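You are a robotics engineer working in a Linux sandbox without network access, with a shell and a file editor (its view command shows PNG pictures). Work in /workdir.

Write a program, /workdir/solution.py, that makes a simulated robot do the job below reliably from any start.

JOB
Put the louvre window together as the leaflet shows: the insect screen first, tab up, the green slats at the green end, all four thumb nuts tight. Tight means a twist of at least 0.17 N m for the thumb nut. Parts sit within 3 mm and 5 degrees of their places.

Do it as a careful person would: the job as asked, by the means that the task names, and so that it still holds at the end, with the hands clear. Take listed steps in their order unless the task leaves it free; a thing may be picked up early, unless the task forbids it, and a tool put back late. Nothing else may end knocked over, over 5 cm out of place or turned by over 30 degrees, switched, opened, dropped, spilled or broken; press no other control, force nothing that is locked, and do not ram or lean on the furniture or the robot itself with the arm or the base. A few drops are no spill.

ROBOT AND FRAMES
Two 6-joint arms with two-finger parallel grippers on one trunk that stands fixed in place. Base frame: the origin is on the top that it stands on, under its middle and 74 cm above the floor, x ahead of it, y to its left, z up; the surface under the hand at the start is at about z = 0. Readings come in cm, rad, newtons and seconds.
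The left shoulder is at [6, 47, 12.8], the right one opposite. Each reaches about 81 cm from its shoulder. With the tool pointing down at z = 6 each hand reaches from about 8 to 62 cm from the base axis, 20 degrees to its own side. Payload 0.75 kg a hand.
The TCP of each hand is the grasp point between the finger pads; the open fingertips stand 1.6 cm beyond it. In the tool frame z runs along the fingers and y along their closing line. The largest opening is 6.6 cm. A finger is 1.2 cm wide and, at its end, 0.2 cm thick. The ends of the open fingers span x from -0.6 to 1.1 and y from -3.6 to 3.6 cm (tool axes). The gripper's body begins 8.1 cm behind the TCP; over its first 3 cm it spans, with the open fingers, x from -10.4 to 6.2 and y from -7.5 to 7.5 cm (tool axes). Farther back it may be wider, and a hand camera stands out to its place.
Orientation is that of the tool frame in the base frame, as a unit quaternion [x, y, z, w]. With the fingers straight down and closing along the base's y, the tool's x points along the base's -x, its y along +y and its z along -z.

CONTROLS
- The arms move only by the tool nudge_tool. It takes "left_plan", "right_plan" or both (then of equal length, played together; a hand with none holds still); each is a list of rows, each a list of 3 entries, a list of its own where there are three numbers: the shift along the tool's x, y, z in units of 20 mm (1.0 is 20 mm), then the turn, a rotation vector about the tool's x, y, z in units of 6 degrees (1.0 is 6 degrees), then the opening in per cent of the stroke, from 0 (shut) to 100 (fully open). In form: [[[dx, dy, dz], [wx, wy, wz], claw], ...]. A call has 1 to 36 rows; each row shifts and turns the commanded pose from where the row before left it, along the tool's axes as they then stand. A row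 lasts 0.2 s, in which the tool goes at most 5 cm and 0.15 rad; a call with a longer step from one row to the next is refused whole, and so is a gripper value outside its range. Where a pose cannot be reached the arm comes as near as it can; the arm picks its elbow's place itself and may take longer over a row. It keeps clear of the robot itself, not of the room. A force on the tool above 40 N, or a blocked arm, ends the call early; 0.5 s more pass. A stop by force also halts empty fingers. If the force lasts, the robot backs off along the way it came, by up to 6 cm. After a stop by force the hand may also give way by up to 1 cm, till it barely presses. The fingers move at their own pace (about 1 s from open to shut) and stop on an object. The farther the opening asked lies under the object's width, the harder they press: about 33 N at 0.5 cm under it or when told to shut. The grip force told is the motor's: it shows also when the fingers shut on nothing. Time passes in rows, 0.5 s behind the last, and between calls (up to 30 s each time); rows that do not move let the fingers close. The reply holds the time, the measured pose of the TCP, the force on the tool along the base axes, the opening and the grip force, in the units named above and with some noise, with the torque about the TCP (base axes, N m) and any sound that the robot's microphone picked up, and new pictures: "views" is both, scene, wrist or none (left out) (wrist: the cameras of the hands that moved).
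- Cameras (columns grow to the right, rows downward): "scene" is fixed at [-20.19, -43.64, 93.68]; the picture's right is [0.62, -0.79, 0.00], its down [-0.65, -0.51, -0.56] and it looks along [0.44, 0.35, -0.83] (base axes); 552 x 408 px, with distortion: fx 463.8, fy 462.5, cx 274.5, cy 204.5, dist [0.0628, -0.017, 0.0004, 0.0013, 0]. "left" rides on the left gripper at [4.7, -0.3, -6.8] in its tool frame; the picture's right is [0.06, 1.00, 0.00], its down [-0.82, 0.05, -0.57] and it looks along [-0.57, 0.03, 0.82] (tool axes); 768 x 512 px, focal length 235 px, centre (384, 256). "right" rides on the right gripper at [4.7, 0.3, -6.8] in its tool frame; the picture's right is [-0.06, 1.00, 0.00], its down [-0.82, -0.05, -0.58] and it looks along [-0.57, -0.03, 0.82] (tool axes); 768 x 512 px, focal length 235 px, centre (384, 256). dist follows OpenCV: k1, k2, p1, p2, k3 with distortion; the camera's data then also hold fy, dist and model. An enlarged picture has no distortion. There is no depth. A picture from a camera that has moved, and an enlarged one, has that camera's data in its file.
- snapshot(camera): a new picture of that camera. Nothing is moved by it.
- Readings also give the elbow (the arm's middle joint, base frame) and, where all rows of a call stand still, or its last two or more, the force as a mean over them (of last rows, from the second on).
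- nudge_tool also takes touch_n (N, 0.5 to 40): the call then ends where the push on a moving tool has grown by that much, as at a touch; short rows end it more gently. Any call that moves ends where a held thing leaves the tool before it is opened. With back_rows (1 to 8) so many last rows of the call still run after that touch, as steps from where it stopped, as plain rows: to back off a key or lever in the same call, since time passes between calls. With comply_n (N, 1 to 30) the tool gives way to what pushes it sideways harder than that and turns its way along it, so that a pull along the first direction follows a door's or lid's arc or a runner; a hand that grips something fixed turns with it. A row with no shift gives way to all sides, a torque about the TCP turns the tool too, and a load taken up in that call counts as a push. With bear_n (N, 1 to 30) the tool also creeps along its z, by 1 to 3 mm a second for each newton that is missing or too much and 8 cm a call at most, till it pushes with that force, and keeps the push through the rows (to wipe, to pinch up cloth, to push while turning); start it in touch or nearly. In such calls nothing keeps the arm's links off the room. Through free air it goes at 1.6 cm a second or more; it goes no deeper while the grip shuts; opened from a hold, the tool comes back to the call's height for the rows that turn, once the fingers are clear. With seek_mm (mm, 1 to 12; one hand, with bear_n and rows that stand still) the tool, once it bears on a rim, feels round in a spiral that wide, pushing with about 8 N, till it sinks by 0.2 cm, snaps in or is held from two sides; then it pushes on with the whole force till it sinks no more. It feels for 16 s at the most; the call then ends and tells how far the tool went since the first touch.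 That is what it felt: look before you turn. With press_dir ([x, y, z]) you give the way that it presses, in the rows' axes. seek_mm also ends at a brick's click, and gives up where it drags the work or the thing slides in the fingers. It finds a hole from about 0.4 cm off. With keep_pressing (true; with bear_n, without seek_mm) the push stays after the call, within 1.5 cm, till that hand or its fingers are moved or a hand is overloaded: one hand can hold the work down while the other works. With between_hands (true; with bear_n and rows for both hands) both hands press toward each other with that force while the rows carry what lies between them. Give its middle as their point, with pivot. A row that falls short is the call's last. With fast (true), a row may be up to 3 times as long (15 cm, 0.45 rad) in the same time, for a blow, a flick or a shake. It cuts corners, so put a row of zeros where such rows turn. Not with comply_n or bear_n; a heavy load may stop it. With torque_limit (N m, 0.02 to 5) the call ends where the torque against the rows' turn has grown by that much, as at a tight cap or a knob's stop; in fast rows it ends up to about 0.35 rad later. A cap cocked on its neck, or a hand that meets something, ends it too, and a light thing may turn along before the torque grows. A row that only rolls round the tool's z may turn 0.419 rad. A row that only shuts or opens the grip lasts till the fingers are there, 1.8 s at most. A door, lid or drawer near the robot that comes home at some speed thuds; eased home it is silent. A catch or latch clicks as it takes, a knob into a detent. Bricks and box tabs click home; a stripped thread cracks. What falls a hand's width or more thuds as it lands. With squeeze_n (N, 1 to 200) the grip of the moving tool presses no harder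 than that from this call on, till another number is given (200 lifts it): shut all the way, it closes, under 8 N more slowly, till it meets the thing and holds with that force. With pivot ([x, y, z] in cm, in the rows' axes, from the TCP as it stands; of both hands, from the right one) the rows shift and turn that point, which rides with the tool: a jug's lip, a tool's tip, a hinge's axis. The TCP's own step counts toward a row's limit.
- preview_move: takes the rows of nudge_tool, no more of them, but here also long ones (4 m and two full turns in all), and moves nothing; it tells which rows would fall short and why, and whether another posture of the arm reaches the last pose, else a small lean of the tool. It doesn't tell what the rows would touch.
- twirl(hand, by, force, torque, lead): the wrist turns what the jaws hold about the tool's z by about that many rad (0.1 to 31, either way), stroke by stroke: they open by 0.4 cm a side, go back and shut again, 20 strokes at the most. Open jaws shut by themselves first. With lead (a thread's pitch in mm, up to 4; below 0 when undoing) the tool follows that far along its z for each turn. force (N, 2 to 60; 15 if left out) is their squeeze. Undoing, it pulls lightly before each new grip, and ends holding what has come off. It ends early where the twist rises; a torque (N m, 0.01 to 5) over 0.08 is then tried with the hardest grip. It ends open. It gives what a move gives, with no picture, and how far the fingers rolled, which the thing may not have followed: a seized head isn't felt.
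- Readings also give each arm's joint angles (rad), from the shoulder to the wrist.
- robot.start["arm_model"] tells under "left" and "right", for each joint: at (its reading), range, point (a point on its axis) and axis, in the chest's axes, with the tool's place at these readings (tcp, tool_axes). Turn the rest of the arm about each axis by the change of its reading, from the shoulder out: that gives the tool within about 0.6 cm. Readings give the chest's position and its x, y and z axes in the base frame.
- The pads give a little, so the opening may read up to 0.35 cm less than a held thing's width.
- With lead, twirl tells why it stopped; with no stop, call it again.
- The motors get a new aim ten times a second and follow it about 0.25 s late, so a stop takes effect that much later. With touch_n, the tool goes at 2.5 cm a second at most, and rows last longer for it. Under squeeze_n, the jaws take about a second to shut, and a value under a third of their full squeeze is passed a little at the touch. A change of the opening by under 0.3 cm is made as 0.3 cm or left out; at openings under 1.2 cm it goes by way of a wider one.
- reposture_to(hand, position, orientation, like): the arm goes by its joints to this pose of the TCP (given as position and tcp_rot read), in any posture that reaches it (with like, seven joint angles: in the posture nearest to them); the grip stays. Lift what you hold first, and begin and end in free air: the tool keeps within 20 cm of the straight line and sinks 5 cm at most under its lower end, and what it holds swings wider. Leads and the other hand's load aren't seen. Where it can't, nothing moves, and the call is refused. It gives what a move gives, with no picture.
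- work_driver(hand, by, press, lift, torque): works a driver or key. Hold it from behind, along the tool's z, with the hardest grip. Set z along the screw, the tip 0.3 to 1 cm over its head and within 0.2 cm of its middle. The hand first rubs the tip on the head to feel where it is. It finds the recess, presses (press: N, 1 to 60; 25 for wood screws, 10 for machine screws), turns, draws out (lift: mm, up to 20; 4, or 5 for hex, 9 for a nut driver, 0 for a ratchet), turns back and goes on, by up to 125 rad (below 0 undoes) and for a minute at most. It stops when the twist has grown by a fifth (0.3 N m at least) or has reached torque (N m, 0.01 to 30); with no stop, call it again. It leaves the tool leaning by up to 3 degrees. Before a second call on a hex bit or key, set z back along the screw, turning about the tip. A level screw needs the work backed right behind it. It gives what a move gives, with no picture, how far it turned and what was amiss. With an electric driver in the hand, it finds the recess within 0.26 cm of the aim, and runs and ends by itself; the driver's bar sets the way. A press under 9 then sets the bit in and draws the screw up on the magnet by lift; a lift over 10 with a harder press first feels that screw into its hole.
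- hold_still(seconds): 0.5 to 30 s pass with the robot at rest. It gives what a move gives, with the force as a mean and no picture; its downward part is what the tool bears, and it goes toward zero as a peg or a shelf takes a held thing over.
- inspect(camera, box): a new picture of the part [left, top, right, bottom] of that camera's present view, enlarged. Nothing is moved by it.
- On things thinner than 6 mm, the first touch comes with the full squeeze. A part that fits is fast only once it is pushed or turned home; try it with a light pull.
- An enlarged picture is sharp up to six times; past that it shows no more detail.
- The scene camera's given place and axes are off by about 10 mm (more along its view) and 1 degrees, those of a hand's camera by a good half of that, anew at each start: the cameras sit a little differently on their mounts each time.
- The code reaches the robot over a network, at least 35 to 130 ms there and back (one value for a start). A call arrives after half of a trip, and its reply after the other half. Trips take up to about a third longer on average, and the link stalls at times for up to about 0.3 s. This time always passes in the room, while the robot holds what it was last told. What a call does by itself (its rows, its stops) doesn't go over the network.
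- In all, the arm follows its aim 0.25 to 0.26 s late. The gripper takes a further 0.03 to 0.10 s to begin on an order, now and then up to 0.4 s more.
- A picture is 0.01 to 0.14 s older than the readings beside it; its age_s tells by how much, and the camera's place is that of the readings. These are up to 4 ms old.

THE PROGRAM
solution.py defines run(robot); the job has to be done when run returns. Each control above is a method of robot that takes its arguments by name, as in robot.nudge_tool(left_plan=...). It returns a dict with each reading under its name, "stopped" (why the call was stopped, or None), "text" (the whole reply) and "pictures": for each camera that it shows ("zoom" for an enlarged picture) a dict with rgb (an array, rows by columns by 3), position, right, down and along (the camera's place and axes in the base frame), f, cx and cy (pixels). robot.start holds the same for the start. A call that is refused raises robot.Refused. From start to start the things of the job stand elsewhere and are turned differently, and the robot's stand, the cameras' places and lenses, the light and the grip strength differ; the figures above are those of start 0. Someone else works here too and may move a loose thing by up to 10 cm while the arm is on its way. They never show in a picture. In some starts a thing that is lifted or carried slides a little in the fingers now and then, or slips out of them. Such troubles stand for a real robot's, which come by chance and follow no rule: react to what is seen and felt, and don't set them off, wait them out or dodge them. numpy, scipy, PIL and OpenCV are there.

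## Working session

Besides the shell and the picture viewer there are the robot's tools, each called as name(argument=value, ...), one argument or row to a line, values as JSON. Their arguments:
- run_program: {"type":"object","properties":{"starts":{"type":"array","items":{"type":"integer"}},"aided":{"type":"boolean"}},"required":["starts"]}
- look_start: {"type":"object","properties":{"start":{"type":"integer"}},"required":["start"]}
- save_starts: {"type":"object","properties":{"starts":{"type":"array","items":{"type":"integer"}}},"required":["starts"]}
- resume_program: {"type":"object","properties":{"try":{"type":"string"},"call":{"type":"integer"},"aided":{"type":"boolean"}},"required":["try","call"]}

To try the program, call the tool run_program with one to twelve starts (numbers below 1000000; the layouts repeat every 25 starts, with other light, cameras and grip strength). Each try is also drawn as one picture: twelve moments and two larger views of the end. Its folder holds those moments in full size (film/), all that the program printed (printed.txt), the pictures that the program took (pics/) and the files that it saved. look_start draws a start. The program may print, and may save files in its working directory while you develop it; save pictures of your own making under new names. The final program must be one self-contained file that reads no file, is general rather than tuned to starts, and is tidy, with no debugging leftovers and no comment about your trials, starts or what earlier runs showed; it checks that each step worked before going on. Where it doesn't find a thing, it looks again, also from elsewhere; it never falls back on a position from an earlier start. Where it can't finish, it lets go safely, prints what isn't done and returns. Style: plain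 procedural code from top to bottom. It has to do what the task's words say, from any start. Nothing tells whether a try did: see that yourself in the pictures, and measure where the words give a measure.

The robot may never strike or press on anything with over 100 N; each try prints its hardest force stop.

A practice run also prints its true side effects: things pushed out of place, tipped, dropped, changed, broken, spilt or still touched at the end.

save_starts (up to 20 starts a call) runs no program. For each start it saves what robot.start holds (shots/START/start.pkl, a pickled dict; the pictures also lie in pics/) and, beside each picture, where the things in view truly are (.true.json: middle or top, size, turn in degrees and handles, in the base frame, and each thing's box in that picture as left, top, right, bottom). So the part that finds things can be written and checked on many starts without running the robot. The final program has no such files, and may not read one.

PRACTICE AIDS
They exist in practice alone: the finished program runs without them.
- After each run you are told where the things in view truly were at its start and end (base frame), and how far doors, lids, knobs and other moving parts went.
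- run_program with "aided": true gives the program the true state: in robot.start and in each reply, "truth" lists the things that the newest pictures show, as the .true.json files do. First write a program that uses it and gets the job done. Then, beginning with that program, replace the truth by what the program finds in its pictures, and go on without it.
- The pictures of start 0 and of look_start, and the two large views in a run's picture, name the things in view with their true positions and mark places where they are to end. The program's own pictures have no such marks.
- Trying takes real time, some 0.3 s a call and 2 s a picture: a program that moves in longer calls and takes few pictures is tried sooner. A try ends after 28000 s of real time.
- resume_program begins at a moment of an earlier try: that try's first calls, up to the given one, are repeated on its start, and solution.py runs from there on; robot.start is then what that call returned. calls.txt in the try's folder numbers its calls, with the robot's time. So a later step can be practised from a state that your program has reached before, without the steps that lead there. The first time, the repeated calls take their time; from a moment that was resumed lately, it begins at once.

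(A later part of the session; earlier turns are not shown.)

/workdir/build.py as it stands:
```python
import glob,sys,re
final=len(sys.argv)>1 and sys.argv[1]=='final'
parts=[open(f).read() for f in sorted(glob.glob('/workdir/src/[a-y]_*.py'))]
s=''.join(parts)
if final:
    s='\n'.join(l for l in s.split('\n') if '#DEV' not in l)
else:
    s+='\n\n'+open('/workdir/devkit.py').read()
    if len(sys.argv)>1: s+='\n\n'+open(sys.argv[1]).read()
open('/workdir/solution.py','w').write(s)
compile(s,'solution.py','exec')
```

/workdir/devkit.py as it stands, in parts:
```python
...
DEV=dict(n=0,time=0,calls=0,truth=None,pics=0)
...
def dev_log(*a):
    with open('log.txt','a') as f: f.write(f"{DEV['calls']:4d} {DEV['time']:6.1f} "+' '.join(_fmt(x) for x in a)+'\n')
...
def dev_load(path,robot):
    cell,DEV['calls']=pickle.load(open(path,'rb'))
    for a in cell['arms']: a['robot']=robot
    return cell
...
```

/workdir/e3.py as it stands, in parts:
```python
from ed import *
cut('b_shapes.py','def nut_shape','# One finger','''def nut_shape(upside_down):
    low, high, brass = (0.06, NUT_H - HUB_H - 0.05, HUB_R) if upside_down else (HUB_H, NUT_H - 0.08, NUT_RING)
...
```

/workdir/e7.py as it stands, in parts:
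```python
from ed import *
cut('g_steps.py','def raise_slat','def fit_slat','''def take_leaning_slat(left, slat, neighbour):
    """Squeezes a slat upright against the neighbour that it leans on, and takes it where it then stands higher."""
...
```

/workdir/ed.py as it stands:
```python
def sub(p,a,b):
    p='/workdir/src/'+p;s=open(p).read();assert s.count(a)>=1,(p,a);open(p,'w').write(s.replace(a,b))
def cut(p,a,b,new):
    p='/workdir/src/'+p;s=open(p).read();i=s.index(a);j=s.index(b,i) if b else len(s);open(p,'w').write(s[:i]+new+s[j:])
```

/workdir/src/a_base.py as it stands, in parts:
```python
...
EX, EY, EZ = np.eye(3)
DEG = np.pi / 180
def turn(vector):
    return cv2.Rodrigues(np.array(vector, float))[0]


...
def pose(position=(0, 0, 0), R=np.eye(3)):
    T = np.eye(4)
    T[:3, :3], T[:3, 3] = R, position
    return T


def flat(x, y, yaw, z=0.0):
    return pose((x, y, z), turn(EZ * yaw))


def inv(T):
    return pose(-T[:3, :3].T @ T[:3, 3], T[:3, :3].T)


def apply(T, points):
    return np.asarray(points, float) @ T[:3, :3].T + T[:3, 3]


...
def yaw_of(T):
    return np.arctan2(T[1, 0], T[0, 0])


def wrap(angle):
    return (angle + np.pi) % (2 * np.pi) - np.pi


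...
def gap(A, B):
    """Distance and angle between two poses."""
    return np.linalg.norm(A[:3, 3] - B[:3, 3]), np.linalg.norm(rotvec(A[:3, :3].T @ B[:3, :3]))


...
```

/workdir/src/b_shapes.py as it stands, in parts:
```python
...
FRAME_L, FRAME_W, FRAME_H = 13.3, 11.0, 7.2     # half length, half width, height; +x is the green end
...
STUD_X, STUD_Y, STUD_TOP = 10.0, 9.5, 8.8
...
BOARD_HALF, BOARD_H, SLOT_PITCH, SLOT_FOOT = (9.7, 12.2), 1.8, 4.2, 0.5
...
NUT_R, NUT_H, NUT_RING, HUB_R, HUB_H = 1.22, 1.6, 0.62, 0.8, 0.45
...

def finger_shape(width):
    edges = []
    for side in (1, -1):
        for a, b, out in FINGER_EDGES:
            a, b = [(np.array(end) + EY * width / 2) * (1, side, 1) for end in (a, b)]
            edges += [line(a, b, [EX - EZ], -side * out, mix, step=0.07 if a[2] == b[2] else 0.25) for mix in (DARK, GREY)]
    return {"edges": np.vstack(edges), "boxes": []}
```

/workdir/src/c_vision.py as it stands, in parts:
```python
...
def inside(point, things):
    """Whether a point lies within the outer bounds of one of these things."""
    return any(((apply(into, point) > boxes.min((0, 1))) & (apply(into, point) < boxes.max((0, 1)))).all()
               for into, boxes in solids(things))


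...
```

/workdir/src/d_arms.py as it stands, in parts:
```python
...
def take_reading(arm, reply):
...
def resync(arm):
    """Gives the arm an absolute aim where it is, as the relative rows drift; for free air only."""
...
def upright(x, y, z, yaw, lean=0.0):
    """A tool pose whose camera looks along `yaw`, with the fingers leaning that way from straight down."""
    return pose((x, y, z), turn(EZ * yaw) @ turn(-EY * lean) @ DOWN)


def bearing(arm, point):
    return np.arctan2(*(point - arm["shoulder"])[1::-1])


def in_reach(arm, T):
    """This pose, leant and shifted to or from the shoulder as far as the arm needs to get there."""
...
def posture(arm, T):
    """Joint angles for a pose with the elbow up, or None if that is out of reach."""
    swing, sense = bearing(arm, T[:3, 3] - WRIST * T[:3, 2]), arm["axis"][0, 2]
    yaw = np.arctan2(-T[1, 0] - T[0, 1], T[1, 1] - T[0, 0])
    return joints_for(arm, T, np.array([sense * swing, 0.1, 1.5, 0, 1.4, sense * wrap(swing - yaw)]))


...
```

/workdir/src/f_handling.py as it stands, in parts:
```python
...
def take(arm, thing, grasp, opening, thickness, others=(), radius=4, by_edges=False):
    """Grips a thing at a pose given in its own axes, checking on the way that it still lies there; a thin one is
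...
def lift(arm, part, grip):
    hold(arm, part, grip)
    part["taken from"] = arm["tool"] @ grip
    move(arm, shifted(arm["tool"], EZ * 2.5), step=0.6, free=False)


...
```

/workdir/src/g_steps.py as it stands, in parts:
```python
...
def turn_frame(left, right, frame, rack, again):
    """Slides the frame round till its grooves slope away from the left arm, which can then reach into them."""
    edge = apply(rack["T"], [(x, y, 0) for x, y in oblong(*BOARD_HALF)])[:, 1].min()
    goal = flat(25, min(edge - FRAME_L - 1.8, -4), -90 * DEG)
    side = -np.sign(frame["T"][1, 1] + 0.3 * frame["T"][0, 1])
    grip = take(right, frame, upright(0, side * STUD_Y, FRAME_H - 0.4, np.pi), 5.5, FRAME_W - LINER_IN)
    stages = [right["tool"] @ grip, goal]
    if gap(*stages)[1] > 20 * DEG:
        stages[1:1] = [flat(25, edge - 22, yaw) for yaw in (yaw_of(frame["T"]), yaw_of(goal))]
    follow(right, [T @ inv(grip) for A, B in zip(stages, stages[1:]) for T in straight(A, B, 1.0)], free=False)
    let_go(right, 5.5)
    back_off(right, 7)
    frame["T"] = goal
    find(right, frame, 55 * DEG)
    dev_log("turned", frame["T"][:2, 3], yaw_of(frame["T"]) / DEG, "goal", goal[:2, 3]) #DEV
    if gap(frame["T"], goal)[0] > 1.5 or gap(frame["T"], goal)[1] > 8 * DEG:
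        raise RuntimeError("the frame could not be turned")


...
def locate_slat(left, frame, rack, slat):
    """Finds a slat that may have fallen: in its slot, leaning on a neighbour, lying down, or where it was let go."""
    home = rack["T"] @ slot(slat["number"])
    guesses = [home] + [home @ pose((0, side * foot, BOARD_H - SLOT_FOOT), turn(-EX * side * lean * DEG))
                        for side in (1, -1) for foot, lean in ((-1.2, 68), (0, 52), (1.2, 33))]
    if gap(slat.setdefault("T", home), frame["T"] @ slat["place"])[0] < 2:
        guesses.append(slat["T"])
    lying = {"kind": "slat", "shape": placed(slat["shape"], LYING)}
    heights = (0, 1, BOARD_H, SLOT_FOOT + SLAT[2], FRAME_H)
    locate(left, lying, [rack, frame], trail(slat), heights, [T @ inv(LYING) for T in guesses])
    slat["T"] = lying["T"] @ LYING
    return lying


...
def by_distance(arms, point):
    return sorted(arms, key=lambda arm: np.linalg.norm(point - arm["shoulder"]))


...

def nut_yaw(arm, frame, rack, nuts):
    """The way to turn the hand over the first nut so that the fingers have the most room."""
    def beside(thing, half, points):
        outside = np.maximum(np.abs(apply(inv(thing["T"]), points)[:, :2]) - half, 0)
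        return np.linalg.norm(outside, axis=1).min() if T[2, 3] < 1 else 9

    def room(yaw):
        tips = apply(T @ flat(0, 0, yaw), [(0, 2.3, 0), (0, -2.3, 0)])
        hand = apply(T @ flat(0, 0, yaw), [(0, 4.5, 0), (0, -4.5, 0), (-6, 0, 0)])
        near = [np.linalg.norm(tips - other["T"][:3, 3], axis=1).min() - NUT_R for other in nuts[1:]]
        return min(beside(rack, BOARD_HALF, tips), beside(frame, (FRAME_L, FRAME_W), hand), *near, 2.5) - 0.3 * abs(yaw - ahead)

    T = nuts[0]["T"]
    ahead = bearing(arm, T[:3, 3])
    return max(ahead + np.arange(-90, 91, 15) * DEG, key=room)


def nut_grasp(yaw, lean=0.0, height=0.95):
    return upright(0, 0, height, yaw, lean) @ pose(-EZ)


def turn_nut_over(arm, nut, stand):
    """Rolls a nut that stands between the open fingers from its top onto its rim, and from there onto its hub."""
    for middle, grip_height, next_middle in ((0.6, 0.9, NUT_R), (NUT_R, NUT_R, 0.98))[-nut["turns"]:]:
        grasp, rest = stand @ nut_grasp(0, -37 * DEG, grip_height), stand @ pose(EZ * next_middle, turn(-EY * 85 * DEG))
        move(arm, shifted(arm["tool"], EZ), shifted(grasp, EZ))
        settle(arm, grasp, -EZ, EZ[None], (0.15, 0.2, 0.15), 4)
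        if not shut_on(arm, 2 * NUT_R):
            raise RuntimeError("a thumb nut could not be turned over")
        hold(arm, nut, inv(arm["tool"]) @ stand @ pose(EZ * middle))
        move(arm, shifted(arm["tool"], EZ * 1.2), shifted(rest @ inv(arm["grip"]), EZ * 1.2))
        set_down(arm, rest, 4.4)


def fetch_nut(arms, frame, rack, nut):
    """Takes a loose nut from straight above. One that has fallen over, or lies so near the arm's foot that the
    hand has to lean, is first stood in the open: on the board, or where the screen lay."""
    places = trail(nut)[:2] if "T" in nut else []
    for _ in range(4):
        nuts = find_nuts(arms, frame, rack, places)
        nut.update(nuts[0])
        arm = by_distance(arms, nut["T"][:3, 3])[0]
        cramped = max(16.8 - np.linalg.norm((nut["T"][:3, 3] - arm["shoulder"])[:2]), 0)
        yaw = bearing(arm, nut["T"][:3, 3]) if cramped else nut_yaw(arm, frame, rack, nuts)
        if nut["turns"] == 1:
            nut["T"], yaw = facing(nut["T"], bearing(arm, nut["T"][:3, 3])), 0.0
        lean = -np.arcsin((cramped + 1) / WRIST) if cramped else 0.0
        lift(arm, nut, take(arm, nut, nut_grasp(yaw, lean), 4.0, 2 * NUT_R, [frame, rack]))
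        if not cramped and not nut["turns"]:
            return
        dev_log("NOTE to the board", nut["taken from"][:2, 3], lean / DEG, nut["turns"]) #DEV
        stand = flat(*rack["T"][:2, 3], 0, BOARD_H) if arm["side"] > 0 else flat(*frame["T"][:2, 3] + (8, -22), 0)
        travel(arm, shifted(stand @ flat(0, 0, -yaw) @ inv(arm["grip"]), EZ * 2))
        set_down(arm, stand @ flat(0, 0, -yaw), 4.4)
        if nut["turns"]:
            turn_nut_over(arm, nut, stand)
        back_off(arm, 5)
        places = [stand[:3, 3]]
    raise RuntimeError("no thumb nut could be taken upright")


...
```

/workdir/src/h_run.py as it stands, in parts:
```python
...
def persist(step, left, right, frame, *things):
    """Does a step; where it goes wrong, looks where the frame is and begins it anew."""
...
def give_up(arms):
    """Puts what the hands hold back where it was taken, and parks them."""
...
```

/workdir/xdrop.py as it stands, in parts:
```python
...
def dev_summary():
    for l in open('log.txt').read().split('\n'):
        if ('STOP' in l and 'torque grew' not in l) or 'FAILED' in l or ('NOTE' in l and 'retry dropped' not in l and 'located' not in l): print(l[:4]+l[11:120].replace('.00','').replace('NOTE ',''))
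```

```bash
cd /workdir; python3 - <<'E'
from ed import *
sub('g_steps.py','''        stages[1:1] = [flat(25, edge - 22, yaw) for yaw in (yaw_of(frame["T"]), yaw_of(goal))]
''','''        stages[1:1] = [flat(25, edge - 22, yaw) for yaw in (yaw_of(frame["T"]), yaw_of(goal))]
    else:
        stages[1] = goal @ flat(0, 0, 0.6 * yaw_of(inv(frame["T"]) @ goal))      # the frame lags in the fingers
''')
sub('g_steps.py','''    slat["T"] = lying["T"] @ LYING
''','''    if lying["T"][2, 1] > 0:
        lying["T"] = lying["T"] @ flat(0, 0, np.pi)
    slat["T"] = lying["T"] @ LYING
''')
cut('g_steps.py','def nut_yaw','def turn_nut_over','''def nut_grasp(yaw, lean=0.0, height=0.95):
    return upright(0, 0, height, yaw, lean) @ pose(-EZ)


def nut_approach(arm, frame, rack, nuts):
    """How to turn and lean the hand over the first nut so that it has room; it leans only where it must."""
    T = nuts[0]["T"]
    blocks = [(frame, (FRAME_L, FRAME_W, STUD_TOP)), (rack, (*BOARD_HALF, BOARD_H))]
    blocks = [(thing["T"], size) for thing, size in blocks if not inside(T[:3, 3] - EZ * 0.3, [thing]) or T[2, 3] < 1]
    blocks += [(other["T"], (NUT_R, NUT_R, NUT_H)) for other in nuts[1:]]
    hand = [(x, y, z) for z, ends, half in HAND for x in ends for y in np.linspace(-half, half, 5)]

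    def worth(way):
        tool, room = T @ nut_grasp(*way), 1.5
        for place, size in blocks:
            beyond = np.abs(apply(inv(place) @ tool, hand)) - size
            room = min(room, (np.linalg.norm(np.maximum(beyond, 0), axis=1) + np.minimum(beyond.max(1), 0)).min())
        strain = 20 * sum(gap(in_reach(arm, tool), tool)) + 0.3 * abs(way[0] - ahead)
        return room - strain - (way[1] != 0) - abs(way[1])

    ahead = wrap(bearing(arm, T[:3, 3]) - yaw_of(T))
    yaws = [np.pi * round(ahead / np.pi)] if nuts[0]["turns"] == 1 else ahead + np.arange(-90, 91, 15) * DEG
    return max(((yaw, lean * DEG) for yaw in yaws for lean in range(-24, 25, 8)), key=worth)


''')
cut('g_steps.py','        cramped = max(','        dev_log("NOTE to the board"','''        yaw, lean = nut_approach(arm, frame, rack, nuts)
        dev_log("approach", nut["T"][:3, 3], yaw / DEG, lean / DEG) #DEV
        lift(arm, nut, take(arm, nut, nut_grasp(yaw, lean), 4.0, 2 * NUT_R, [frame, rack]))
        if not lean and not nut["turns"]:
            return
''')
sub('g_steps.py','''One that has fallen over, or lies so near the arm's foot that the
    hand has to lean, is first stood in the open: on the board, or where the screen lay."""''','''One that has fallen over, or that the hand has to lean for, is
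    first stood in the open: on the board, or where the screen lay."""''')
sub('b_shapes.py','''

def finger_shape''','''# The hand as it is opened for a nut: at several heights its extent along x and its half width.
HAND = [(1.6, (-0.3, 0.7), 2.25), (-0.8, (-1.1, 1.2), 3.3), (-3.3, (-2, 1.8), 4.4), (-5.5, (-2.9, 6.2), 4.5)]


def finger_shape''')
E
sed -n '/^FINGER_PIECES/,/^def finger_shape/p' src/b_shapes.py; python3 -c "
exec(open('src/a_base.py').read())
LYING = pose((0, 2.8, .15), turn(EX * 90 * DEG)); print(LYING.round(2))"
cat > t8.py <<'E'
import pickle,time
src=''.join(open(f).read() for f in sorted(__import__('glob').glob('/workdir/src/[a-y]_*.py')))
exec(src)
cell,_=pickle.load(open('runs/054_start10/state_nut3.pkl','rb'))
left,right=cell['arms'];frame,rack=cell['frame'],cell['rack']
for p in ((13.7,5.7),(5.2,13.9),(30.2,35.4),(24.5,32.5),(52.1,18.8),(12,33.6),(9,35),(20,18),(20,30),(30,30),(30,31),(60,20),(30,16,1.8),(15,-5,8),(11,-5),(37.5,-5),(25,-24)):
    nut={"T":flat(*p[:2],0,p[2] if len(p)>2 else 0),"turns":0}
    arm=by_distance((left,right),nut["T"][:3,3])[0]
    t=time.time();y,l=nut_approach(arm,frame,rack,[nut])
    print(p,arm['name'],round(y/DEG),round(bearing(arm,nut["T"][:3,3])/DEG),round(l/DEG),posture(arm,nut["T"]@nut_grasp(y,l)) is not None,posture(arm,nut["T"]@nut_grasp(y,l)@pose(-EZ*5)) is not None,round(time.time()-t,2))
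E
python3 t8.py
```

```text
FINGER_PIECES = [
    [(0.6, -0.03, 1.6), (-0.23, -0.03, 1.6), (0.73, 0.23, 1.6), (1.74, 0.45, -3.3), (1.74, 2.35, -3.3),
     (-2.9, 0.7, -5.8), (-2.9, 2.5, -5.8), (1.3, 0.7, -6), (1.3, 2.5, -6)],
    [(x, y, z) for y in (0.55, 2.5) for x, z in ((1.2, -3.3), (1.95, -4.1), (2.3, -4.8), (2.3, -5.5), (2, -6.1), (0, -6))],
    [(x, y, z) for x in (-2.2, 2) for y in (0.65, 2.5) for z in (-5.9, -8.1)]]
# The hand as it is opened for a nut: at several heights its extent along x and its half width.
HAND = [(1.6, (-0.3, 0.7), 2.25), (-0.8, (-1.1, 1.2), 3.3), (-3.3, (-2, 1.8), 4.4), (-5.5, (-2.9, 6.2), 4.5)]


def finger_shape(width):
[[ 1.    0.    0.    0.  ]
 [ 0.    0.   -1.    2.8 ]
 [ 0.    1.    0.    0.15]
 [ 0.    0.    0.    1.  ]]
(13.7, 5.7) left -79 -79 24 True True 0.02
(5.2, 13.9) left -91 -91 0 True True 0.02
(30.2, 35.4) left -26 -26 0 True True 0.02
(24.5, 32.5) left -38 -38 0 True True 0.03
(52.1, 18.8) left -31 -31 0 True True 0.02
(12, 33.6) left -66 -66 -8 True True 0.03
(9, 35) left -76 -76 -16 True True 0.04
(20, 18) left -4 -64 0 True True 0.02
(20, 30) left -51 -51 0 True True 0.02
(30, 30) left -50 -35 0 True True 0.02
(30, 31) left -34 -34 0 True True 0.02
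(60, 20) left -27 -27 8 True True 0.04
(30, 16, 1.8) left -52 -52 0 True True 0.02
(15, -5, 8) right 78 78 0 True True 0.02
(11, -5) right 8 83 24 True True 0.02
(37.5, -5) right -7 53 -24 True True 0.02
(25, -24) right 95 50 24 True True 0.02
```

```bash
cd /workdir; sed -n '900,904p' runs/054_start10/calls.txt | cut -c1-150; cat > x16.py <<'E'
def run(robot):
    cell=dev_load('/workdir/runs/054_start10/state_nut3.pkl',robot)
    (left,right),frame,rack=cell['arms'],cell['frame'],cell['rack']
    DEV['calls']=902
    for a in (left,right): take_reading(a,robot.start);resync(a)
    try: persist(fit_nut, left, right, frame, rack, {}, (-STUD_X,-STUD_Y))
    except RuntimeError as e: dev_log('FAILED',e); give_up(cell['arms'])
    dev_summary()
E
python3 build.py x16.py; grep SAVED runs/054_start10/log.txt | tail -2
```

```text
900 1794.5 s nudge_tool
901 1796.1 s nudge_tool
902 1796.9 s nudge_tool
903 1798.2 s nudge_tool
904 1800.6 s nudge_tool
 693 1382.7 SAVED nut2
 873 1744.9 SAVED nut3
```

resume_program(
  try="054_start10",
  call=902,
  aided=true,
)

```text
start 10: the program ran to its end; ended at 2076 s after 141 calls; force stops 0; side effects: none; picture: runs/055_start10/film.png
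truly, at the start (base frame, cm): louvre frame middle [31.0, -7.7, 4.4], turned -85.0 degrees; insect screen middle [35.7, -30.5, 1.0], turned -85.0 degrees; white slat middle [21.2, 16.1, 3.3], turned -90.0 degrees; white slat middle [29.6, 16.1, 3.3], turned -90.0 degrees; white slat middle [33.8, 16.1, 3.3], turned -90.0 degrees; white slat middle [42.2, 16.1, 3.3], turned -90.0 degrees; green slat middle [25.4, 16.1, 3.3], turned -90.0 degrees; green slat middle [38.0, 16.1, 3.3], turned -90.0 degrees; cover strip middle [32.6, -46.5, 1.6], turned -88.0 degrees; cover strip middle [32.8, -52.6, 1.6], turned -88.0 degrees; thumb nut middle [5.2, 13.9, 0.8], turned 167.0 degrees; thumb nut middle [30.2, 35.4, 0.8], turned -99.0 degrees; thumb nut middle [24.5, 32.5, 0.8], turned -52.0 degrees; thumb nut middle [52.1, 18.8, 0.8], turned -121.0 degrees; slat board middle [31.7, 16.1, 0.9], turned -90.0 degrees; leaflet middle [64.9, -20.9, 13.3], turned -96.0 degrees
truly, at the end (base frame, cm): louvre frame middle [24.1, -8.6, 4.4], turned -170.0 degrees; insect screen middle [24.2, -8.6, 1.5], turned -170.0 degrees; white slat middle [24.3, -10.5, 4.8], turned 10.0 degrees; white slat middle [23.8, -6.6, 4.8], turned 10.0 degrees; white slat middle [23.1, -2.8, 4.8], turned 10.0 degrees; white slat middle [22.4, 1.0, 4.8], turned 10.0 degrees; green slat middle [25.6, -18.2, 4.8], turned 10.0 degrees; green slat middle [24.9, -14.3, 4.8], turned 10.0 degrees; cover strip middle [14.7, -10.1, 7.6], turned 10.0 degrees; cover strip middle [33.4, -6.9, 7.6], turned 10.0 degrees; thumb nut middle [13.0, -0.3, 8.8], turned -173.0 degrees; thumb nut middle [31.8, 2.8, 8.8], turned -178.0 degrees; thumb nut middle [16.4, -20.0, 8.8], turned -111.0 degrees; thumb nut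 middle [35.1, -16.9, 8.8], turned 1.0 degrees; slat board middle [31.7, 16.6, 0.9], turned -89.0 degrees; strip rest middle [32.7, -49.5, 0.6], turned -88.0 degrees
twists ['0.37'] entered 0 gripped 3 started 1 |  925 1837.9 NOTE to the board [14.02 5.51] 24.00 0
```

```bash
cd /workdir; python3 build.py; cp -r src src_bak3
```

```text
(no output)
```

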